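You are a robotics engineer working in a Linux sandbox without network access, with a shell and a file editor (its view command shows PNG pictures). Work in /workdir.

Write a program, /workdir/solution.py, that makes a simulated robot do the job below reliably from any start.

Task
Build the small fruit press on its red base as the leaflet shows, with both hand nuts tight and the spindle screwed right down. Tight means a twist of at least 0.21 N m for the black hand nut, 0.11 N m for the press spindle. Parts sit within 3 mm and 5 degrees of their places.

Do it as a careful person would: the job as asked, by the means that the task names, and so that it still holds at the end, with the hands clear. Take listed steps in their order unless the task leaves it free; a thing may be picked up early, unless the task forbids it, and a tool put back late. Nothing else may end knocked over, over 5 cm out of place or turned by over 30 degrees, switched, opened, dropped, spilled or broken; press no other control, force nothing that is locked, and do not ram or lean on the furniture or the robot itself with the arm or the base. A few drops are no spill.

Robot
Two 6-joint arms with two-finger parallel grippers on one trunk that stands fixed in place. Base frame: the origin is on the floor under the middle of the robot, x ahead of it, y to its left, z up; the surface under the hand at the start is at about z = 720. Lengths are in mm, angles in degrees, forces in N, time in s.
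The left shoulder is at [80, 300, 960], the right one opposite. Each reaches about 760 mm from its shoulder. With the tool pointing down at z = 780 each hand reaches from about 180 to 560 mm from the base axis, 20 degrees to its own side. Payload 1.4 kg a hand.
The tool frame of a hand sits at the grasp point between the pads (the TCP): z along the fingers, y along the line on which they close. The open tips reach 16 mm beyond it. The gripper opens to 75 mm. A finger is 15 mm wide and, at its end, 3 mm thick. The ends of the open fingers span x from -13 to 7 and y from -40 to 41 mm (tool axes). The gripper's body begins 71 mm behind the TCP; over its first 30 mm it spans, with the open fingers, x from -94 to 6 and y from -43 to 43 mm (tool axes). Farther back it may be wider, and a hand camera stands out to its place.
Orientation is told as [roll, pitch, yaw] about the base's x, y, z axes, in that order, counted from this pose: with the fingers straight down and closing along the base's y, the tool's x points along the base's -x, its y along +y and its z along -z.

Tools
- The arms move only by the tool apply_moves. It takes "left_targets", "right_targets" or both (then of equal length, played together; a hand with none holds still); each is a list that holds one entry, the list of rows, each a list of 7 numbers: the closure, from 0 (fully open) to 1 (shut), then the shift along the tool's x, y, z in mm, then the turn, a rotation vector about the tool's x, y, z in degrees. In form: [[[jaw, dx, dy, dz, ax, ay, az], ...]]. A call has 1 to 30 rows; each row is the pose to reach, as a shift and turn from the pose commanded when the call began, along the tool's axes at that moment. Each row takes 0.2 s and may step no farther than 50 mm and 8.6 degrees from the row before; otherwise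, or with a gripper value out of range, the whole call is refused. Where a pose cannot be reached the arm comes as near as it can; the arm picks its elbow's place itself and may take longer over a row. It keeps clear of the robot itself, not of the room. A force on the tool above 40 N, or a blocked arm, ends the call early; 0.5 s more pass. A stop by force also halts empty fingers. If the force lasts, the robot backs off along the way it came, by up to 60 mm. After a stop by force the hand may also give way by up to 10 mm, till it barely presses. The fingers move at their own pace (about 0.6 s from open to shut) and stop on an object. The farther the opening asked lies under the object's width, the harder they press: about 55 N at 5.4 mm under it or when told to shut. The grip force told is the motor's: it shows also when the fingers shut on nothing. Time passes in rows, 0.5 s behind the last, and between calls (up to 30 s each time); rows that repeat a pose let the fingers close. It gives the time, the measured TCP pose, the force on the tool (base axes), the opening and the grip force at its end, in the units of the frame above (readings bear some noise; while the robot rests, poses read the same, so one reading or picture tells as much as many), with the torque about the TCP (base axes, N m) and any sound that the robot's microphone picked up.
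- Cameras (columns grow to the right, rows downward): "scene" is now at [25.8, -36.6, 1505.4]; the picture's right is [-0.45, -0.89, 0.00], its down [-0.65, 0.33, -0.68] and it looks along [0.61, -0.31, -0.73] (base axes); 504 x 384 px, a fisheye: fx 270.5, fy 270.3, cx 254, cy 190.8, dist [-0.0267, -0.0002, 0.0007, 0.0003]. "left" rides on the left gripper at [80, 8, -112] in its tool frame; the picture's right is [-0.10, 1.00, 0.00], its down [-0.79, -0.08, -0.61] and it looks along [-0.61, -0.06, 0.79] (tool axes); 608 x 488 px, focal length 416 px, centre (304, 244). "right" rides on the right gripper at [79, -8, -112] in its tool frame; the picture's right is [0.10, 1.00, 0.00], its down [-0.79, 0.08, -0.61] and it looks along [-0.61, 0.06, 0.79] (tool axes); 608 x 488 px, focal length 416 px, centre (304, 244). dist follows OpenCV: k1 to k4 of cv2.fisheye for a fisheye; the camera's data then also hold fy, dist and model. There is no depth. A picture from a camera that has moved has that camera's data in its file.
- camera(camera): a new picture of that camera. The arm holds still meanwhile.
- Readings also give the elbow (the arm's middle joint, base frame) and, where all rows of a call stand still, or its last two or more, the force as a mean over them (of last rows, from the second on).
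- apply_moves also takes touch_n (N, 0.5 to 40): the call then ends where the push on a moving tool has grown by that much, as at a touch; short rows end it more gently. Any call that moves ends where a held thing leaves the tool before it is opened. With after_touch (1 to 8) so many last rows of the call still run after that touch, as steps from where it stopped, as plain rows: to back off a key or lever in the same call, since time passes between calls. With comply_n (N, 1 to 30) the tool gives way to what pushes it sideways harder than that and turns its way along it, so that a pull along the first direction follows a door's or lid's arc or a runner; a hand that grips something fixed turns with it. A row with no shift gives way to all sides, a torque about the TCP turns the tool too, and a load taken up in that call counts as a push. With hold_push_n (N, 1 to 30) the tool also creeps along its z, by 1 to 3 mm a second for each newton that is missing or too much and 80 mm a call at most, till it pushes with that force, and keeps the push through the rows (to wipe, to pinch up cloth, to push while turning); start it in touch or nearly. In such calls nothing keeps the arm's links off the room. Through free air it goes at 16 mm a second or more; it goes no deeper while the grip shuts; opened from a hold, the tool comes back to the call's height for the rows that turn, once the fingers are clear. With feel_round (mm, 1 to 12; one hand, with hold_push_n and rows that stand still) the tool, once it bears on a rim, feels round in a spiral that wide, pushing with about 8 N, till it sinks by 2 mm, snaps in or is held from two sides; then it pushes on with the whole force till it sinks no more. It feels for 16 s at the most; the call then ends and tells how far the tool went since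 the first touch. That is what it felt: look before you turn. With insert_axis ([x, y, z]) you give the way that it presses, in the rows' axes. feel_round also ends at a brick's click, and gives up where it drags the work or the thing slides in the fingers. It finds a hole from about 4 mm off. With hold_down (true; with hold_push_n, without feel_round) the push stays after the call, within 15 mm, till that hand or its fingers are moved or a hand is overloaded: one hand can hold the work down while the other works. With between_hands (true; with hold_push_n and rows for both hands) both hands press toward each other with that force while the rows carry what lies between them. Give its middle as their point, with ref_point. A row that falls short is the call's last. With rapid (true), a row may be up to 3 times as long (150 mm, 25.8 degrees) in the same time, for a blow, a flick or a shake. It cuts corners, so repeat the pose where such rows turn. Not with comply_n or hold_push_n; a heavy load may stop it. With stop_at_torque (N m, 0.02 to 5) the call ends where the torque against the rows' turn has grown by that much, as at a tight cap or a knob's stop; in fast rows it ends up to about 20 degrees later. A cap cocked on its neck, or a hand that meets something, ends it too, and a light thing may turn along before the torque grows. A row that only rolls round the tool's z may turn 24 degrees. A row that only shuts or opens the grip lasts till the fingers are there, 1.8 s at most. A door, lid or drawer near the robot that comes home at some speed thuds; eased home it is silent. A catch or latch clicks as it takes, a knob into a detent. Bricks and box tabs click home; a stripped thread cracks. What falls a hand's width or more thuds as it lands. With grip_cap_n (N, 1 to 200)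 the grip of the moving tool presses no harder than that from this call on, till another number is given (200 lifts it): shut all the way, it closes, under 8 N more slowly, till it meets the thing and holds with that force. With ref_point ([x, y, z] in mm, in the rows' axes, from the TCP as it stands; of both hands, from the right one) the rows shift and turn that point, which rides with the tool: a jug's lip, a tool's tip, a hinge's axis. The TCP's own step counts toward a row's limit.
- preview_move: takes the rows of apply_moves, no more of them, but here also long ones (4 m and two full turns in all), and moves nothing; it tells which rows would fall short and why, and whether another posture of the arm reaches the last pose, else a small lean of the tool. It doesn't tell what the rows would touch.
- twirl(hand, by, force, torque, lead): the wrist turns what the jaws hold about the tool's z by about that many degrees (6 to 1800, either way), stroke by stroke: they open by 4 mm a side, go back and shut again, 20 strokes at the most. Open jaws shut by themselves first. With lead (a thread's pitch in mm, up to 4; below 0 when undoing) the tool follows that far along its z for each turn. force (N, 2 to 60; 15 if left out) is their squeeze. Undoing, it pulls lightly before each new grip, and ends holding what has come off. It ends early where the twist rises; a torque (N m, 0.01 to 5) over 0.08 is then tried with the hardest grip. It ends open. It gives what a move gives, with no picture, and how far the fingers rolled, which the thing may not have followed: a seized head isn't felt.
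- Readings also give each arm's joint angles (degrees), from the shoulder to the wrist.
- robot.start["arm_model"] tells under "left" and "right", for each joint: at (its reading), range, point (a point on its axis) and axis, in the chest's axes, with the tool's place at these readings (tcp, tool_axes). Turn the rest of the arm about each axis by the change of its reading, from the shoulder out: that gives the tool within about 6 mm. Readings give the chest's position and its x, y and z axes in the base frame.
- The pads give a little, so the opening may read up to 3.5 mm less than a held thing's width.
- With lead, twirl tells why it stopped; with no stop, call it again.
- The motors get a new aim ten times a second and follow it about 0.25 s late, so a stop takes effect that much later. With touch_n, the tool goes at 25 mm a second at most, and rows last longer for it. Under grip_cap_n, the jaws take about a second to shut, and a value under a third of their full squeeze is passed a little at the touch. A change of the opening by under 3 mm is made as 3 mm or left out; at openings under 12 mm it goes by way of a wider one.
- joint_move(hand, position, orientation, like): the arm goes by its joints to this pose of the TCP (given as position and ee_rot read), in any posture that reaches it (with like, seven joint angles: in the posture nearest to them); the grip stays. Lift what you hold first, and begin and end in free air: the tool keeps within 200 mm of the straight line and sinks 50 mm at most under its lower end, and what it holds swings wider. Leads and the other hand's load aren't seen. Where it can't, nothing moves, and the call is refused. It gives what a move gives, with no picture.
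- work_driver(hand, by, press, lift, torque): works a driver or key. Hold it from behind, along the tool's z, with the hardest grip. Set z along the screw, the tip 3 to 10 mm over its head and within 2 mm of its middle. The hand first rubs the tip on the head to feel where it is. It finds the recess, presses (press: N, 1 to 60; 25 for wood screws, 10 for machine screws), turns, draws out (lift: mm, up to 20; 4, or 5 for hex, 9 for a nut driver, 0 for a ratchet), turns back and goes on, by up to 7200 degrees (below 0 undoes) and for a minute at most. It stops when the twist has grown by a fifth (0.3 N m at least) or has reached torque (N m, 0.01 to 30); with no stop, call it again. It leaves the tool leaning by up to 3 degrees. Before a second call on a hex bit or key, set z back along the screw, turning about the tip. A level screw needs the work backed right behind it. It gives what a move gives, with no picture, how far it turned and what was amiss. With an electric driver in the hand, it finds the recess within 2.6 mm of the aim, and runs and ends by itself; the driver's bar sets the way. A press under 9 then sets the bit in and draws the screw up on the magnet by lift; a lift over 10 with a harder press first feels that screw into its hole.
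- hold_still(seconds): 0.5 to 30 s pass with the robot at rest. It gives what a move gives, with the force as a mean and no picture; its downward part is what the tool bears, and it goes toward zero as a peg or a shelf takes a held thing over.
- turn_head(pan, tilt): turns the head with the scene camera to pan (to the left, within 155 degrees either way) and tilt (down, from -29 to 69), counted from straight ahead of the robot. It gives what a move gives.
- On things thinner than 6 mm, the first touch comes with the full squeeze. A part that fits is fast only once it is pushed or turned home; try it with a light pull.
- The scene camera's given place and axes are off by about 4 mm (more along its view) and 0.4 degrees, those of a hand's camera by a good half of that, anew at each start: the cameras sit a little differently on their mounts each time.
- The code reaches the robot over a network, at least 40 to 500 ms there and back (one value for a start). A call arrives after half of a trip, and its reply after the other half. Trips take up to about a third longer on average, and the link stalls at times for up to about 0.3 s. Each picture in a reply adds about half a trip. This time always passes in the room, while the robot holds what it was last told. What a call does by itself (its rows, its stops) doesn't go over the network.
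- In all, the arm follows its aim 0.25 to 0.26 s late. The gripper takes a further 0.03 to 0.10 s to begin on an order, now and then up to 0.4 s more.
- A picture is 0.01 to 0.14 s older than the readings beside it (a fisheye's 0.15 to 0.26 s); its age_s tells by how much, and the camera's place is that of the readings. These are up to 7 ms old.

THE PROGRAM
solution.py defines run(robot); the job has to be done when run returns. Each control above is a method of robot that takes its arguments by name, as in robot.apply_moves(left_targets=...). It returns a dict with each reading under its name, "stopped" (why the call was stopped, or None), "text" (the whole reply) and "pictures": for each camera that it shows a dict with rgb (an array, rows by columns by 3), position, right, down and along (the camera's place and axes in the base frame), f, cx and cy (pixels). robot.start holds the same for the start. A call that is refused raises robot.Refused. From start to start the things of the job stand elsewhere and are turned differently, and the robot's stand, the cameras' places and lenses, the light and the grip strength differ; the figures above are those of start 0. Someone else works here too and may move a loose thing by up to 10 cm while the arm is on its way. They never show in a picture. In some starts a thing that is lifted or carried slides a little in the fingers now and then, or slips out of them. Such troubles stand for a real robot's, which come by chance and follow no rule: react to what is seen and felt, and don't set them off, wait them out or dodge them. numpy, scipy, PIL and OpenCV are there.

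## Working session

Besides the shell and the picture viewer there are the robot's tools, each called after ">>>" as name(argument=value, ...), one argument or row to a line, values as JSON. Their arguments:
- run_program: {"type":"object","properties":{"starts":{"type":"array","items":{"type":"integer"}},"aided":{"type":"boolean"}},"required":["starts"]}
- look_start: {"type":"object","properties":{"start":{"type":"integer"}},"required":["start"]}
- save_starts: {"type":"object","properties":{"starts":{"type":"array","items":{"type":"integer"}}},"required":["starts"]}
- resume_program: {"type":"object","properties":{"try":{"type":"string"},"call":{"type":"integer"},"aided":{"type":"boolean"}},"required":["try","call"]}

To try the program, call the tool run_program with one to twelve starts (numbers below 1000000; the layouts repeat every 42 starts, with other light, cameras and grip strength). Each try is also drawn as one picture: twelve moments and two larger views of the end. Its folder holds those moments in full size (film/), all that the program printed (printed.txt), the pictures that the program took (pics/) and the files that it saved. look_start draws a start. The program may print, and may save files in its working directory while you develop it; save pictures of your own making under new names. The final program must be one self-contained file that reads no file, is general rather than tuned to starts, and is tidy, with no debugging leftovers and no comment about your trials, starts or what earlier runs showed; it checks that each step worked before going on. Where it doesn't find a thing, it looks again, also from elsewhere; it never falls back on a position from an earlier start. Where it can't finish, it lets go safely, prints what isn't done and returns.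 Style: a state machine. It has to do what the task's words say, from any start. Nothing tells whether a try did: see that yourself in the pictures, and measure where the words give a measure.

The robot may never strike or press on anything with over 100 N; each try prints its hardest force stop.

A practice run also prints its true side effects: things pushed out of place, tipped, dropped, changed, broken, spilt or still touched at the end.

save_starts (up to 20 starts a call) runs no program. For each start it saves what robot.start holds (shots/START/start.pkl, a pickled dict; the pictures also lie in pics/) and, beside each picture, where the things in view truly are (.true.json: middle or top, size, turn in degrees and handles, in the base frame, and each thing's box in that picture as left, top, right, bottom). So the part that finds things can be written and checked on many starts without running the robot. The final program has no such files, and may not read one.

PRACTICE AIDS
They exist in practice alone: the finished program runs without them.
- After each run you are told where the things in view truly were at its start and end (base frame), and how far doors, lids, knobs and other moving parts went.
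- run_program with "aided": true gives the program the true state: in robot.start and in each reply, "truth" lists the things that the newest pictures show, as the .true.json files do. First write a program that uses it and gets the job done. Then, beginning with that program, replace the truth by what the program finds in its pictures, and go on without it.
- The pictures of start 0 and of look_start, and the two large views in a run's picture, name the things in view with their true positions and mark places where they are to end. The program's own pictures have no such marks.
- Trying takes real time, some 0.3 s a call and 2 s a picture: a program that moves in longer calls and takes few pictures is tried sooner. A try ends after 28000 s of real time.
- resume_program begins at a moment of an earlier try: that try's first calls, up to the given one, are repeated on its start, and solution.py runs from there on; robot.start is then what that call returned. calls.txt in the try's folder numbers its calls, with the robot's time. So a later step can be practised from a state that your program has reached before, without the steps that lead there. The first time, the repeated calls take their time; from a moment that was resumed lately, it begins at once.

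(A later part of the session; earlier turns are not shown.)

```bash
cd /workdir && ls && ls dev src && wc -l src/*.py && cat mk.sh && cat dev/split.py dev/j1.py dev/devlog.py
```

```text
__pycache__
dev
mk.sh
pics
runs
shots
solution.py
src
start0
dev:
ba0.npy
ba0.py
bases.npy
ck.py
core.py
devlog.py
dims.py
e1.py
e10.py
e2.py
e3.py
e4.py
e5.py
e6.py
e7.py
e8.py
e9.py
ecommon.py
fing.py
fing2.py
fing3.py
frs.py
fs.py
j1.py
j2.py
kin.py
lay.py
lib0.py
lib1.py
m.png
m2.png
mem.py
mm.py
models0.py
mont.py
off.py
parts_p.py
plot.py
rect.py
setup.py
split.py
src_030
src_031
src_032
sum.py
sum.sh
t1.py
t2.pkl
t2.py
t3.pkl
t3.py
t4.py
t5.pkl
t5.py
t6.py
t7.py
t8.py
tb.sh
u1.py
u2.py
u3.py
u4.py
u5.py
u6.py
u7.py
u8.py
u9.py
v1.py
v2.py
v3.py
w1.py
w2.py
w3.pkl
w3.py
w4.py
x1.py
x2.py
x3.py
x4.py
x5.py
x6.py
y1.pkl
y1.py
y2.pkl
y2.py
y3.pkl
y3.py
y4.py
y5.py
y6.py
z1.py
z2.py
z3.py
z4.py
zoom.py

src:
a_geom.py
b_shape.py
c_parts.py
d_view.py
e_chain.py
f_arm.py
g_plan.py
h_hand.py
i_screw.py
j_survey.py
k_job.py
    82 src/a_geom.py
   112 src/b_shape.py
   191 src/c_parts.py
   199 src/d_view.py
   166 src/e_chain.py
   393 src/f_arm.py
   237 src/g_plan.py
   278 src/h_hand.py
   198 src/i_screw.py
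   327 src/j_survey.py
   298 src/k_job.py
  2481 total
#!/bin/bash
# mk.sh extra-files... : builds solution.py from src/*.py and dev extras
cd /workdir; cat src/*.py "$@" > solution.py; python3 -m pyflakes solution.py 2>/dev/null | head; python3 -m py_compile solution.py
import pickle,glob,sys,os
for f in glob.glob('/workdir/runs/*/shots.pkl'):
    try: S=pickle.load(open(f,'rb'))
    except Exception as e: print(f,e); continue
    for t in {s['tag'] for s in S}: pickle.dump([s for s in S if s['tag']==t],open(f.replace('shots.pkl','shots%d.pkl'%t),'wb'))
    os.remove(f)
KIND={'oak stave':'stave','iron hoop':'hoop','wooden plunger':'plunger','brass thrust cap':'cap','black hand nut':'nut','red crossbar':'crossbar','press spindle':'spindle'}
MID={'stave':50,'hoop':10,'plunger':69.5,'cap':7,'crossbar':9,'nut':10,'spindle':37}
def brief(T): return [(KIND.get(t['name'],t['name']),*map(int,t['centre']),int(t['yaw']),t['tilt']) for t in T]
_look=Arm.look; SHOTS=[]; LOOKS=[]
def off(room): return np.r_[(475,-58)-room.base.frame[:2,3],0]
def look(self):
    v=_look(self); r=self.robot
    LOOKS.append(dict(n=r.n,side=self.side,tool=self.tool,mount=self.calibration.mount,opening=self.opening,load=self.load and self.load.name,as_taken=self.load and self.as_taken,truth=r.last.get('truth',[]),things=[(t.name,t.frame,t.built,t is self.load) for t in self.room.things],f=_N[0]+1,joints=self.joints))
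    if len(LOOKS)%10==0: DUMP('looks.pkl',LOOKS)
    if self.load:
        c=carry(self.tool@self.in_hand,Z*MID[self.load.name])+off(self.room); T=[t for t in r.last.get('truth',[]) if KIND.get(t['name'])==self.load.name]
        if T: t=min(T,key=lambda t:np.linalg.norm(t['centre']-c)); LOG('  HELD',t['centre']-c,t['tilt'],'est',lean_of(self.tool@self.in_hand),'op',self.opening)
    return v
Arm.look=look
def SHOT(a):
    SHOTS.append(dict(tag=_ST[0],side=a.side,pic=a.robot.last['pictures'][a.side],eye=a.eye,mount=a.calibration.mount,opening=a.opening,truth=a.robot.last.get('truth',[]),things=[(t.name,t.frame,t.built) for t in a.room.things]))
_ST=[0]
def STOCK(job,missing):
    DUMP('shots%d.pkl'%_ST[0],SHOTS); T=[t for s in SHOTS for t in s['truth']]; SHOTS.clear(); _ST[0]+=1; E=[]
    for t in job.room.things:
        if t.name in MID and not t.built:
            D=[q['centre']-carry(t.frame,MID[t.name]*Z)-off(job.room) for q in T if KIND.get(q['name'])==t.name]; E.append((t.name[:3],*map(int,t.frame[:3,3]),int(min(np.linalg.norm(D,axis=1))) if D else -1))
    LOG('STOCK missing',missing,E)
    if missing: LOG('  TRUE',sorted(set(brief([t for t in T if KIND.get(t['name']) in missing]))))
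def run(robot):
    job=Job(Counting(robot)); job.run(job.find_base); DUMP('looks.pkl',LOOKS); print('left',len(job.steps),'troubles',len(job.troubles)); LOG('END',len(job.steps),job.troubles)
import pickle as _pk, time as _tm
np.set_printoptions(precision=2,suppress=True,linewidth=220)
_T0=_tm.time()
def LOG(*a):
    with open('log.txt','a') as f: print('%.0f'%(_tm.time()-_T0),*[round(float(x),2) if isinstance(x,(float,np.floating)) else x for x in a],file=f)
def DUMP(name,o): _pk.dump(o,open(name,'wb'))
_N=[0]
def SHOW(name,view,fit,sc=2):
    im=cv2.resize((255*(view.rgb[...,::-1]/255).clip(0,1)**0.7).astype('u1'),None,fx=sc,fy=sc,interpolation=cv2.INTER_CUBIC); P=[]
    for t in fit.traces():
        t.scan(3); pl,w=t.match(np.zeros(len(t.points)),0.7); P+=list(t.pixels)
        for p,ww in zip(t.pixels,w): cv2.circle(im,tuple(np.round(((p+0.5)*sc-0.5)*8).astype(int)),10,(0,255,0) if ww>0.3 else (255,0,255),-1,cv2.LINE_AA,3)
    if view.bend is None: im=im[::-1,::-1]
    _N[0]+=1; cv2.imwrite('f%03d_%s.jpg'%(_N[0],name),im,[cv2.IMWRITE_JPEG_QUALITY,85])
    with open('log.txt','a') as f: print('      -> f%03d'%_N[0],file=f)
import io as _io, base64 as _b64
class Counting:
    def __init__(s,r,n=0): s.r=r; s.n=n; s.start=r.start; s.Refused=r.Refused; s.truth=[]; s.t=0
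    def __getattr__(s,k):
        v=getattr(s.r,k)
        def f(**kw):
            s.n+=1; out=v(**kw); s.last=out; s.t=out.get('t',s.t)
            if out.get('truth'): s.truth=out['truth']
            for l in out['text'].split('\n'):
                if l.strip() and not l.startswith(('left_','right_','chest','head','t:','left joints allow','right joints allow')) and k!='camera' and 'truth' not in l[:8]: LOG('  TEXT',s.n,l[:200])
            return out
        return f
def SAVE(name,robot,state):
    G=globals()
    class P(_pk.Pickler):
        def persistent_id(s,o):
            if o is robot: return 'robot'
            if isinstance(o,type) and G.get(o.__name__) is o and o.__module__==Thing.__module__: return 'c:'+o.__name__
            for k,v in KINDS.items():
                if o is v.shape: return 's:'+k
    with open(name+'.pkl','wb') as f: _pk.dump(robot.n,f); P(f).dump(state)
    LOG('CHECKPOINT',name,'call',robot.n,'t',robot.t)
def LOAD(path,robot):
    G=globals()
    class U(_pk.Unpickler):
        def persistent_load(s,k): return robot if k=='robot' else G[k[2:]] if k[0]=='c' else KINDS[k[2:]].shape
    with open(path,'rb') as f: robot.n=_pk.load(f); return U(f).load()
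def TRUE(robot,word):
    LOG('  TRUTH',[(t['name'][-6:],t['centre'],t['foot_top_z'],t['yaw'],t['tilt']) for t in robot.truth if word in t['name']])
```

```bash
cd /workdir && cat src/j_survey.py
```

```text
# ---------------------------------------------------------------- finding the parts on the table

BOARD = 6.0
LOOKOUT = np.array([-5500.0, 0, 8300])
WAYS = np.vstack([compass(np.arange(0, 180, 22.5)), unit(compass(np.arange(0, 360, 45.0)) + Z), Z])
SURVEY_SPOTS = {"left": ((-130, 110), (70, 180), (-90, 300), (100, 290)),
                "right": ((-130, -90), (70, -150), (-80, -310), (90, -310))}
TABLE_AREA = np.array([(-265, -520), (205, 360)])
PRESS_AREA = np.array([(-120, -140), (120, 140)])


def dark(r, g, b):
    return (g < 0.7) | (g < 1.1) & (r < 1.4 * b)


def red(r, g, b):
    return r > 1.6 * g


def yellow(r, g, b):
    return (b < 0.6 * g) & (g > 0.45) & (r < 2 * g)


def wooden(r, g, b):
    return (g > 0.3) & (r < 2.4 * g) & (r > 1.25 * b)


def standing(heights, yaws=(0,)):
    return [upright(0, 0, height, yaw) for height in heights for yaw in yaws]


APPEARANCE = {"crossbar": (red, standing([0], range(0, 180, 2))),
              "hoop": (dark, standing([0])),
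              "plunger": (wooden, standing([0])),
              "nut": (dark, standing([0, BOARD])),
              "spindle": (dark, standing([BOARD], range(0, 180, 12))),
              "cap": (yellow, standing([0, BOARD])),
              "stave": (wooden, standing([0, 26], range(0, 180, 10)))}
# For each part: the step and the range of its long axis's lean, and how many turns about that axis to try.
TUMBLES = {"crossbar": (5, 55, 90, 6), "hoop": (6, 0, 72, 1), "plunger": (8, 4, 116, 1), "nut": (18, 0, 180, 1),
           "spindle": (14, 14, 154, 9), "cap": (18, 0, 180, 1), "stave": (9, 9, 90, 6)}


def tumbles(name):
    """The frames of a part that lies or leans in any way, with its middle over the origin and its lowest edge at 0."""
    step, lowest, highest, spins = TUMBLES[name]
    shape, frames = KINDS[name].shape, []
    lengthwise = rot(-90 * Y) if name == "crossbar" else np.eye(3)
    for lean in np.arange(lowest, highest + 1, step):
        yaws = np.linspace(0, 360, int(360 * abs(np.sin(np.radians(lean))) / step) + 1, endpoint=False)
        for yaw, spin in itertools.product(yaws, np.arange(spins) * 180 / spins):
            rotation = rot(yaw * Z) @ rot(lean * Y) @ rot(spin * Z) @ lengthwise
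            x, y, _ = rotation @ shape.middle
            frames.append(pose((-x, -y, -(shape.points @ rotation[2]).min()), rotation))
    return frames


def flipped(shape, frame):
    return turned(frame, 180 * frame[:3, 0], carry(frame, shape.middle))


def find_base(view):
    """The base's frame from a view of the head's camera, or None."""
    back = inv(view.told)
    fit = Fit(view, [make_base()], lambda x: [back @ upright(470 + x[0], x[1], TABLE, x[2])], [150, 150, 15])
    fit.search(30, [(x, y, yaw) for x in (-70, 70) for y in (-140, 0, 140) for yaw in range(-15, 16, 5)])
    fit.refine((1.5, 0.8, 0.6))
    LOG('find_base', fit.x, fit.found, fit.share)
    return view.told @ fit.scene(fit.x)[0] if fit.found[0] > 150 and fit.share[0] > 0.5 else None


class Shot:
    """A hand camera's view from a known place; hand is the screen that the gripper makes in it.

    Its maps have half the picture's size. They tell where the gripper leaves it free, how high known things
    stand in it, and, from 0 to 255, how much it shows a paint or an edge that runs in one of the WAYS.
    """

    def __init__(self, view, eye, hand):
        self.view, self.eye, self.hand = view, eye, hand
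        self.free = np.float32(self.heights(hand[0], eye @ hand[1]) == 0)
        self.known = np.zeros(self.free.shape, np.float32)
        self.level = np.median(view.rgb[::2, ::2, 1][self.free > 0])
        self.evidence, rays = {}, self.rays(1)
        for cue in (dark, red, yellow, wooden, *range(len(WAYS))):
            if callable(cue):
                found = np.float32(cue(*np.moveaxis(view.rgb / self.level, 2, 0)))
            else:
                x, y, z = np.float32(WAYS[cue] @ eye[:3, :3])
                run = unit(np.stack([x, y]) - rays * z)
                found = view.edges(run[..., 1:], -run[..., :1])
            found = cv2.GaussianBlur(cv2.dilate(found, np.ones((3, 3))), (0, 0), 0.9)
            self.evidence[cue] = np.uint8(255 * cv2.resize(found, self.free.shape[::-1], interpolation=cv2.INTER_AREA))
        view.maps.clear()

    def rays(self, step):
        """The slopes of the rays through every so many pixels."""
        pixels = np.meshgrid(np.arange(0, self.view.width, step), np.arange(0, self.view.height, step))
        return np.float32((np.stack(pixels, -1) + (step - 1) / 2 - self.view.centre) / self.view.focal)

    def heights(self, shape, frame):
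        """A map of how high over the floor the rays meet a shape at this frame; 0 where they don't."""
        rays = self.rays(4)
        far = carry(self.eye, 900 * np.c_[rays.reshape(-1, 2), np.ones(rays.size // 2)])
        shares = shape.cover(carry(inv(frame), far), (inv(frame) @ self.eye)[:3, 3], 2.5)
        heights = (shares > 0) * (far[:, 2] + shares * (self.eye[2, 3] - far[:, 2]))
        return np.float32(heights).reshape(rays.shape[:2]).repeat(2, 0).repeat(2, 1)

    def screens(self, things):
        return [self.hand] + [(thing.shape, inv(self.eye) @ thing.frame, 1.5) for thing in things]

    def rectify(self, picture, corner, cell, size):
        """A map as it falls on a level grid with its first cell at this corner."""
        (fx, fy), (cx, cy), back = self.view.focal / 2, self.view.centre / 2 - 0.25, inv(self.eye)
        mapping = [[fx, 0, cx], [0, fy, cy], [0, 0, 1]] @ np.c_[cell * back[:3, 1], cell * back[:3, 0], carry(back, corner)]
        return cv2.warpPerspective(picture, mapping, size[::-1], flags=cv2.INTER_LINEAR | cv2.WARP_INVERSE_MAP)


def shoot(arm, spot, yaw, distance=390):
    """Looks at a spot on the table from well above, if it can with the hand turned by about yaw."""
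    arm.travel(arm.lookout(spot, yaw, 5, distance))
    view = arm.look()
    arm.sight_base(view)
    SHOT(arm)
    return Shot(view, arm.eye, arm.screens()[0])


class Lattice:
    """What the shots show at the cells of a box over the table.

    Known things blot out what lies behind them; in a flat box, also what lies before them.
    """

    RIM = 135

    def __init__(self, shots, origin, area, cell, height=0):
        self.shots, self.cell, self.rim = shots, cell, int(self.RIM / cell)
        self.corner = origin + (*area[0], 0)
        self.size = (int(height / cell) + 1, *((area[1] - area[0]) / cell).astype(int).tolist())
        self.volumes = {}

    def layer(self, cue, level):
        """For each cell at this level, how well the shots that see it agree on the cue."""
        corner = self.corner + self.cell * np.array([-self.rim, -self.rim, level])
        grid = corner, self.cell, tuple(count + 2 * self.rim for count in self.size[1:])
        total, weight = 0.0, 0.3
        for shot in self.shots:
            free = shot.free * (shot.known < (corner[2] + 4 if self.size[0] > 1 else TABLE))
            total, weight = total + shot.rectify(free * shot.evidence[cue], *grid), weight + shot.rectify(free, *grid)
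        return total / weight

    def support(self, points, cues):
        """For each cell, the mean evidence for the cues at these points about it."""
        (levels, rows, columns), total = self.size, np.zeros(self.size, np.uint16)
        for (i, j, k), cue in zip((np.round(points / self.cell).astype(int) + (self.rim, self.rim, 0)).tolist(), cues):
            if cue not in self.volumes:
                self.volumes[cue] = np.zeros((levels + 2 * self.rim, rows + 2 * self.rim, columns + 2 * self.rim), np.uint8), set()
            volume, filled = self.volumes[cue]
            for level in set(range(k, k + levels)) - filled:
                volume[level] = self.layer(cue, level)
                filled.add(level)
            total += volume[k:k + levels, i:i + rows, j:j + columns]
        return total * np.float32(1 / 255 / len(points))

    def scores(self, shape, paint, rest):
        eye = carry(inv(rest), LOOKOUT)
        points, sides = shape.seen_from(eye)
        seen = np.flatnonzero(shape.cover(points, eye) == 0)
        seen = seen[np.linspace(0, len(seen) - 1, min(len(seen), 45 if self.size[0] > 1 else 250)).astype(int)]
        ways = np.abs(shape.tangents[seen] @ rest[:3, :3].T @ WAYS.T).argmax(1).tolist()
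        edge, inner = (np.maximum(carry(rest, at[seen]), (-np.inf, -np.inf, 0)) for at in (points, points + 2 * sides))
        return self.support(edge, ways) * (0.3 + self.support(inner[::3], itertools.repeat(paint)))

    def candidates(self, shape, paint, rests):
        """The shape's frames where it fits better than all round, from the likeliest on."""
        best, choice = np.zeros(self.size, np.float32), np.zeros(self.size, int)
        for index, rest in enumerate(rests):
            scores = self.scores(shape, paint, rest)
            choice[scores > best] = index
            np.maximum(best, scores, out=best)
        peaks = np.argwhere((best > 0) & (best == maximum_filter(best, (3, *[int(22.5 / self.cell)] * 2))))
        for k, i, j in sorted(peaks, key=lambda at: -best[tuple(at)]):
            yield pose(self.corner + self.cell * np.array([i, j, k])) @ rests[choice[k, i, j]]


class JointFit(Fit):
    """Fits the whole pose of one shape to several shots at once."""

    def __init__(self, shots, shape, frame, sigma, things):
        self.shots, self.things = shots, things
        self.place = lambda x: frame @ pose(shape.middle) @ twist(x) @ pose(-shape.middle)
        backs = np.array([inv(shot.eye) for shot in shots])
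        super().__init__(None, [shape] * len(shots), lambda x: backs @ self.place(x), sigma)

    def traces(self):
        return [Trace(shot.view, shape, frame, shot.screens(self.things))
                for shot, shape, frame in zip(self.shots, self.shapes, self.scene(self.x))]


def nudged(frame, x):
    return shifted(turned(frame, x[3] * Z, frame[:3, 3]), x[:3])


def overlap(shape, frame, thing):
    skin, cores = (thing.shape.distance(carry(inv(thing.frame) @ frame, points)) < -2
                   for points in (shape.points[::2], [middle for _, middle, _ in shape.solids]))
    return skin.mean() > 0.08 or cores.mean() > 0.3


class Match:
    """A shape's frame, and how many of its visible samples lay on edges."""

    def __init__(self, frame, found, expected):
        self.frame = frame
        self.merit = found - 1.5 * (expected - found)
        self.share = found / (expected + 12)


class Survey:
    """Seeks the parts in several shots at once. Once the work has begun, they may also have fallen over."""

    def __init__(self, room, shots, begun):
        self.room, self.shots, self.begun, self.origin = room, shots, begun, room.base.frame[:3, 3]

    def mask(self, thing):
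        for shot in self.shots:
            shot.known = np.maximum(shot.known, shot.heights(thing.shape, thing.frame))

    def add(self, thing):
        self.room.add(thing)
        self.mask(thing)

    def vacant(self, shape, frame):
        return not any(overlap(shape, frame, thing) for thing in self.room.things)

    def borne(self, shape, frame):
        """Tells if a shape at this frame has something to rest on."""
        points = carry(frame, shape.points)
        gaps = [thing.shape.distance(carry(inv(thing.frame), points - 4 * Z)).min() for thing in self.room.things]
        return points[:, 2].min() < TABLE + BOARD + 6 or min(gaps) < 5

    def candidates(self, shape, paint, rests, count, area=TABLE_AREA, cell=2.5, height=0):
        """The likeliest frames of the shape, leaving out the places of the things that are known."""
        frames = Lattice(self.shots, self.origin, area, cell, height).candidates(shape, paint, rests)
        return list(itertools.islice((f for f in frames if self.vacant(shape, f) and self.borne(shape, f)), count))

    def examine(self, shape, paint, frame, others=()):
        """Fits the shape in each shot, near this frame."""
        found, expected, painted, moves = 0, 0, 0, np.zeros(4)
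        for shot in self.shots:
            back, screens = inv(shot.eye), shot.screens([*self.room.things, *others])
            fit = Fit(shot.view, [shape], lambda x: [back @ nudged(frame, x)], [2.5, 2.5, 1.5, 1.5], screens)
            trace = fit.traces()[0]
            if len(trace.points) >= 10:
                fit.refine((2.5, 1.2, 0.7))
                found, expected, moves = found + fit.found[0], expected + fit.expected[0], moves + fit.found[0] * fit.x
                inner = trace.pixels + (2.5 + trace.offsets(fit.scene(fit.x)[0]))[:, None] * trace.normals
                painted += fit.expected[0] * paint(*(shot.view.colours(inner) / shot.level).T).mean()
        LOG('   exam', frame[:3, 3], yaw_of(frame), found, expected, found / (expected + 12), painted / max(expected, 1))
        return Match(nudged(frame, moves / max(found, 1)), found * (painted > 0.55 * expected), expected)

    def find_racks(self, former):
        """Finds the two racks, and the staves that stand in them."""
        full, rack, stave = make_full_rack(), make_rack(), KINDS["stave"].shape
        rated = []
        for frame in former + self.candidates(full, wooden, standing([0], range(-90, 90, 3)), 7):
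            frame = self.examine(full, wooden, frame).frame
            frame[2, 3] = TABLE
            parts = [Thing("rack", rack, frame)] + [Thing("stave", stave, frame @ slot) for slot in SLOTS]
            matches = [self.examine(part.shape, wooden, part.frame, set(parts) - {part}) for part in parts]
            present = [0] + [index for index in range(1, 6) if matches[index].share > 0.64]
            rated.append((sum(matches[index].merit for index in present), [parts[index] for index in present]))
            LOG('  rack', frame[:3, 3], rated[-1][0], present)
        for merit, parts in sorted(rated, key=lambda pair: -pair[0]):
            if len(self.room.named("rack")) < 2 and merit > 0 and self.vacant(full, parts[0].frame):
                for part in parts:
                    self.add(part)

    def fallen_matches(self, name, paint):
        """Seeks a part that lies or leans anyhow, on the table or on the press."""
        kind, rests, matches = KINDS[name], tumbles(name), []
        shape, sigma = kind.shape, [4, 4, 4, 6, 6, 0.01 if kind.turns == ROUND else 10]
        for area, height in ((TABLE_AREA, 28), (PRESS_AREA, 200)):
            for frame in self.candidates(shape, paint, rests, 8, area, 4, height):
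                centre = carry(frame, shape.middle)
                shots = [shot for shot in self.shots if shot.view.within(shot.view.project(carry(inv(shot.eye), centre)), -30)]
                for start in (frame, flipped(shape, frame)):
                    fit = JointFit(shots, shape, start, sigma, self.room.things).refine((5, 3, 2, 1.2))
                    matches.append(self.examine(shape, paint, fit.place(fit.x)))
        return matches

    def find(self, name, count, lost):
        """Seeks so many parts standing; also fallen, if one was lost or they don't all stand."""
        shape, (paint, rests), enough = KINDS[name].shape, APPEARANCE[name], 0.76 if name == "stave" else 0.64
        LOG('  find', name)
        matches = [self.examine(shape, paint, frame) for frame in self.candidates(shape, paint, rests, count + 4)]
        if lost == name or self.begun and sum(match.share > enough for match in matches) < count:
            matches += self.fallen_matches(name, paint)
        for match in sorted(matches, key=lambda match: -match.merit):
            if count and match.share > enough and self.vacant(shape, match.frame):
                self.add(Thing(name, shape, match.frame))
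                count -= 1

    def take_stock(self, wanted, lost):
        """Replaces the room's loose things by those that the shots show. Tells which wanted parts are missing."""
        room = self.room
        racks, holders = room.named("rack"), room.named("holder")
        room.things[:] = [thing for thing in room.things if thing.built]
        for shot in self.shots:
            shot.known[:] = 0
        for thing in room.things:
            self.mask(thing)
        if "stave" in wanted:
            self.find_racks([rack.frame for rack in racks])
        else:
            for rack in racks:
                self.add(rack)
        missing = []
        for name in APPEARANCE:
            if wanted.count(name) > len(room.loose(name)):
                self.find(name, wanted.count(name) - len(room.loose(name)), lost)
            missing += [name] * (wanted.count(name) - len(room.loose(name)))
        room.things += [Thing("holder", make_holder(), spindle.frame) for spindle in room.loose("spindle")
                        if not spindle.fallen] or holders
        return missing
```

```bash
cd /workdir && cat src/k_job.py
```

```text
# ---------------------------------------------------------------- the job

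POCKET_ORDER = (36, -36, 108, -108, 180, 0, 72, -72, 144, -144)


class Step:
    """A part that is to go to a seat, in one of the given turns."""

    def __init__(self, name, seat, turns=()):
        self.name, self.seat, self.turns = name, seat, turns
        self.thing, self.tries = None, 0

    def rate(self, arm, thing):
        return rate_places(arm, thing, spun(self.seat, self.turns)) if self.turns else rate_turns(arm, thing, self.seat)

    def filled_by(self, thing):
        return np.linalg.norm((thing.frame - self.seat)[:3, 3]) < 3.5 and not thing.fallen


def leaflet(base):
    steps = [Step("stave", base @ upright(0, 0, FLOOR, angle) @ pose(POCKET_RADIUS * X), HALVES) for angle in POCKET_ORDER]
    return steps + [Step("hoop", base @ pose((FLOOR + 82.7) * Z), range(0, 360, 36)),
                    Step("plunger", base @ pose(FLOOR * Z), ROUND),
                    Step("cap", base @ pose((FLOOR + STEM_TOP) * Z), ROUND),
                    Step("crossbar", base @ upright(0, 0, SHOULDER, 90), HALVES),
                    Step("nut", base @ pose((0, POST, SHOULDER + BAR_HEIGHT))),
                    Step("nut", base @ pose((0, -POST, SHOULDER + BAR_HEIGHT))),
                    Step("spindle", base @ pose(170.3 * Z))]


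class Job:
    """The state machine: each state does its work, checks it, and gives the next state."""

    def __init__(self, robot):
        self.robot, self.room = robot, Room()
        self.arms = [Arm(robot, side, self.room) for side in ("left", "right")]
        self.arms[0].partner, self.arms[1].partner = self.arms[::-1]
        self.steps, self.troubles = [], []
        self.plan = self.failed = self.loss = None
        self.dice = np.random.default_rng(0)

    def run(self, state):
        while state:
            LOG('STATE', state.__name__, 't', self.robot.t, 'call', self.robot.n)
            try:
                state = state()
            except (Trouble, self.robot.Refused) as trouble:
                LOG('TROUBLE', trouble)
                self.troubles.append(str(trouble))
                self.failed = self.failed if state == self.recover else state
                state = self.recover if len(self.troubles) < 16 else self.give_up

    @property
    def step(self):
        return self.steps[0]

    def alone(self, arm):
        arm.partner.park()
        return arm

    def rating(self, thing):
        """Rates for an arm all the free seats that the thing may go to; the sooner due, the better."""
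        def rate(arm):
            rated = [step.rate(arm, thing) for step in self.steps if step.name == thing.name]
            seats, merits, sweeps = zip(*rated)
            return sum(seats, []), np.vstack([merit - 3 * rank for rank, merit in enumerate(merits)]), np.vstack(sweeps)
        return rate

    def adopt(self, plan):
        """Takes up a plan, and the step that its seat belongs to."""
        self.plan = plan
        if plan.seat is not None:
            self.steps.sort(key=lambda step: np.linalg.norm((step.seat - plan.seat)[:3, 3]) > 1)

    def find_base(self):
        for arm in self.arms:
            arm.park()
        for pan, tilt in ((-5, 58), (10, 54), (-20, 54), (0, 46)):
            self.robot.turn_head(pan=pan, tilt=tilt)
            base = find_base(View(self.robot.camera(camera="scene")["pictures"]["scene"]))
            if base is not None:
                self.room.set_base(base)
                self.steps = leaflet(base)
                return self.calibrate
        self.troubles.append("the red base is not in sight")
        return self.give_up

    def calibrate(self):
        """First from above, then, once the parts' places are known, also from low down."""
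        for arm in self.arms:
            self.alone(arm).calibrate(4 if self.room.clutter else 14)
        SAVE('cal', self.robot, self)
        return self.survey if self.room.clutter else self.choose

    def survey(self):
        """Looks over the table, and closely where a part was lost; again from other sides while a part is missing."""
        step, close, shots = self.step, [], []
        for arm in self.arms:
            arm.park()
            arm.set_opening(75)
        for arm in self.arms:
            if self.loss is not None and np.linalg.norm((self.loss - arm.chain.points[0])[:2]) < 620:
                self.alone(arm)
                close += [shoot(arm, np.r_[self.loss[:2], TABLE + 20], yaw, 310) for yaw in (-45, 0, 45)]
        for yaw in (0, 40, -40):
            for arm in self.arms[::-1]:
                self.alone(arm)
                shots = shots[-12:] + [shoot(arm, carry(self.room.base.frame, (*spot, 0)), yaw) for spot in SURVEY_SPOTS[arm.side]]
            missing = Survey(self.room, close + shots, bool(self.plan)).take_stock([step.name for step in self.steps], close and step.name)
            STOCK(self, missing)
            if not missing:
                break
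        parts, self.loss, self.room.clutter = self.room.loose(step.name), None, 0.0
        if not parts:
            self.troubles.append(f"no {step.name} is in sight")
            return self.give_up
        if not self.plan:
            self.room.flat_places = [thing.frame for thing in self.room.things
                                     if thing.name in ("hoop", "plunger", "crossbar", "cap", "nut")]
            return self.calibrate
        for part in parts:
            if step.turns and step.filled_by(part):
                step.thing = part
                return self.tick_off
        return self.choose

    def choose(self):
        """Picks the part, the arm and the grip for the step. A fallen part goes first, if need be by both hands."""
        if not self.steps:
            return self.finish
        name = self.step.name
        parts = self.room.loose(name)
        fallen = [part for part in parts if part.fallen]
        if not parts:
            return self.survey
        if name == "stave" and not fallen:
            plan = plan_staves(self.arms, parts, [step.seat for step in self.steps if step.name == name][:len(parts)])[0]
        else:
            plan = best_of(plan_move(self.arms, part, self.rating(part)) for part in fallen or parts)
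        if plan.merit < (0 if fallen else -30):
            plan = best_of([plan] + [plan_relay(arm, plan.thing, self.rating(plan.thing), self.dice) for arm in self.arms])
        LOG('MOVE', name, plan.arm.side, plan.merit, plan.grip and (plan.grip.width, plan.grip.tilt), plan.thing.frame[:3, 3], lean_of(plan.thing.frame), plan.seat is not None and plan.seat[:3, 3], plan.sweep)
        if plan.merit < -40:
            raise Trouble(f"the {name} is out of reach")
        self.adopt(plan)
        return self.fetch

    def fetch(self):
        arm = self.alone(self.plan.arm)
        take(self.plan)
        arm.go(arm.column(arm.tool, 30), 10)
        return self.hand_over if self.plan.seat is None else self.bring

    def hand_over(self):
        giver = self.plan.arm
        plan = present(giver, self.rating(giver.load), self.dice)
        take(plan)
        self.adopt(plan)
        release(giver)
        giver.park()
        return self.bring

    def bring(self):
        plan, name = self.plan, self.step.name
        self.step.tries += 1
        view = hover(plan.arm, plan.seat, KINDS[name].rim + 7)
        if self.step.tries < 3 and (holds_badly(plan.arm) or plan.arm.reach(holding_at(plan.arm, plan.seat, (0, 0, 0)))[1] < -2):
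            return self.regrip
        if name == "cap":
            plunger = self.room.named("plunger")[0]
            fit = fit_thing(plan.arm, view, plunger, [2, 2, 1, 0.3, 0.3, 0.01])
            if fit.share[0] > 0.6:
                plunger.frame = plunger.frame @ twist(fit.x)
                plan.seat = pose(carry(plunger.frame, STEM_TOP * Z), plan.seat[:3, :3])
        elif name == "crossbar":
            cross_check(plan.arm, plan.seat)
        return self.fit

    def regrip(self):
        LOG('REGRIP')
        set_down(self.plan.arm, resting_place(self.plan.arm))
        return self.choose

    def fit(self):
        plan, name = self.plan, self.step.name
        if name in THREAD_START:
            start_thread(plan.arm, plan.seat, plan.sweep)
        elif name == "stave":
            insert_stave(plan.arm, plan.seat)
        else:
            insert(plan.arm, plan.seat, 3.0 * (name == "crossbar"))
        return self.let_go

    def let_go(self):
        self.step.thing = self.plan.thing
        release(self.plan.arm)
        return self.after_placing()

    def after_placing(self):
        return {"nut": self.screw_nut, "spindle": self.screw_spindle}.get(self.step.name, self.check)

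    def check(self):
        """Looks if the part sits right down on its seat. If it stands too high, it is set in anew."""
        plan, thing = self.plan, self.step.thing
        for yaw in (None, 0, 35, -35):
            if yaw is not None:
                plan.arm.travel(plan.arm.lookout(carry(plan.seat, thing.shape.points.mean(0)), yaw, 25, 260))
            view = plan.arm.look()
            plan.arm.sight_base(view)
            thing.frame = plan.seat
            fit = fit_thing(plan.arm, view, thing, [2, 2, 6, 2, 2, 2], 0 if yaw is None else 25)
            LOG('CHECK', thing.name, fit.x, fit.found, fit.share)
            if fit.found[0] >= 20 and fit.share[0] > 0.7:
                if np.abs(fit.x[:3]).max() < 3.5 and np.abs(fit.x[3:]).max() < 4:
                    return self.tick_off
                if yaw is not None:
                    thing.frame, plan.turn, self.step.thing = plan.seat @ twist(fit.x), 0, None
                    self.troubles.append(f"the {thing.name} does not sit right")
                    return self.fetch if self.step.tries < 5 else self.give_up
        self.step.thing = None
        raise Trouble(f"the {thing.name} is not in its place")

    def screw_nut(self):
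        self.plan = plan_strokes(self.arms, self.step.thing, self.step.seat)
        LOG('SCREW', self.plan.arm.side, self.plan.grip.tilt, self.plan.sweep)
        self.alone(self.plan.arm)
        run_nut_down(self.plan)
        return self.tick_off

    def screw_spindle(self):
        SAVE('crank', self.robot, self)
        crank = Crank(self.arms, self.step.thing, self.step.seat)
        self.alone(crank.arm).set_opening(0)
        crank.gauge()
        for _ in range(3):
            tight = crank.turn()
            crank.gauge()
            if tight and crank.height < 3:
                return self.tick_off
        raise Trouble("the spindle does not get tight")

    def tick_off(self):
        self.steps.pop(0).thing.built = True
        SAVE(f's{len(self.steps)}', self.robot, self)
        return self.choose

    def recover(self):
        """Frees the hands and picks the work up again where the state of things allows."""
        if not self.plan:
            return self.failed
        arm = self.plan.arm
        if arm.load and not grips(arm):
            arm.load, self.loss = None, arm.tool[:3, 3]
        arm.partner.load = None
        for hand in (arm.partner, arm):
            hand.relax()
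            others = [hand.partner.body(hand.partner.joints, hand.partner.opening)]
            if hand.grip and not hand.load and hand.clearance(hand.joints, others=others)[0] < 15:
                hand.set_opening(max(hand.opening, hand.grip.width) + hand.grip.spare)
                hand.back_off()
        if arm.load:
            self.alone(arm)
            if self.plan.seat is None:
                return self.hand_over
            clear = KINDS[arm.load.name].rim + 8
            if self.failed == self.fit and creep(arm, self.plan.seat, 4 * Z, 1.5 * Z, clear)[2] < clear - 4:
                return self.let_go
            return self.regrip if self.failed in (self.bring, self.fit) else self.bring
        if not self.steps:
            return self.finish
        if self.step.thing:
            return self.after_placing()
        self.room.clutter = CLUTTER
        return self.survey

    def give_up(self):
        """Puts down what is held, clears the hands away and tells what is left undone."""
        for arm in self.arms:
            for action in (self.unload, Arm.park):
                try:
                    action(arm)
                except (Trouble, self.robot.Refused) as trouble:
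                    self.troubles.append(str(trouble))
        print("Not done:", ", ".join(step.name for step in self.steps) or "the whole press")
        print("Last troubles:", "; ".join(self.troubles[-3:]))

    def unload(self, arm):
        if arm.load and self.plan.seat is None:
            put_back(arm)
        elif arm.load:
            set_down(arm, resting_place(arm))

    def finish(self):
        for arm in self.arms:
            arm.park()
        print("The press is built.")
```

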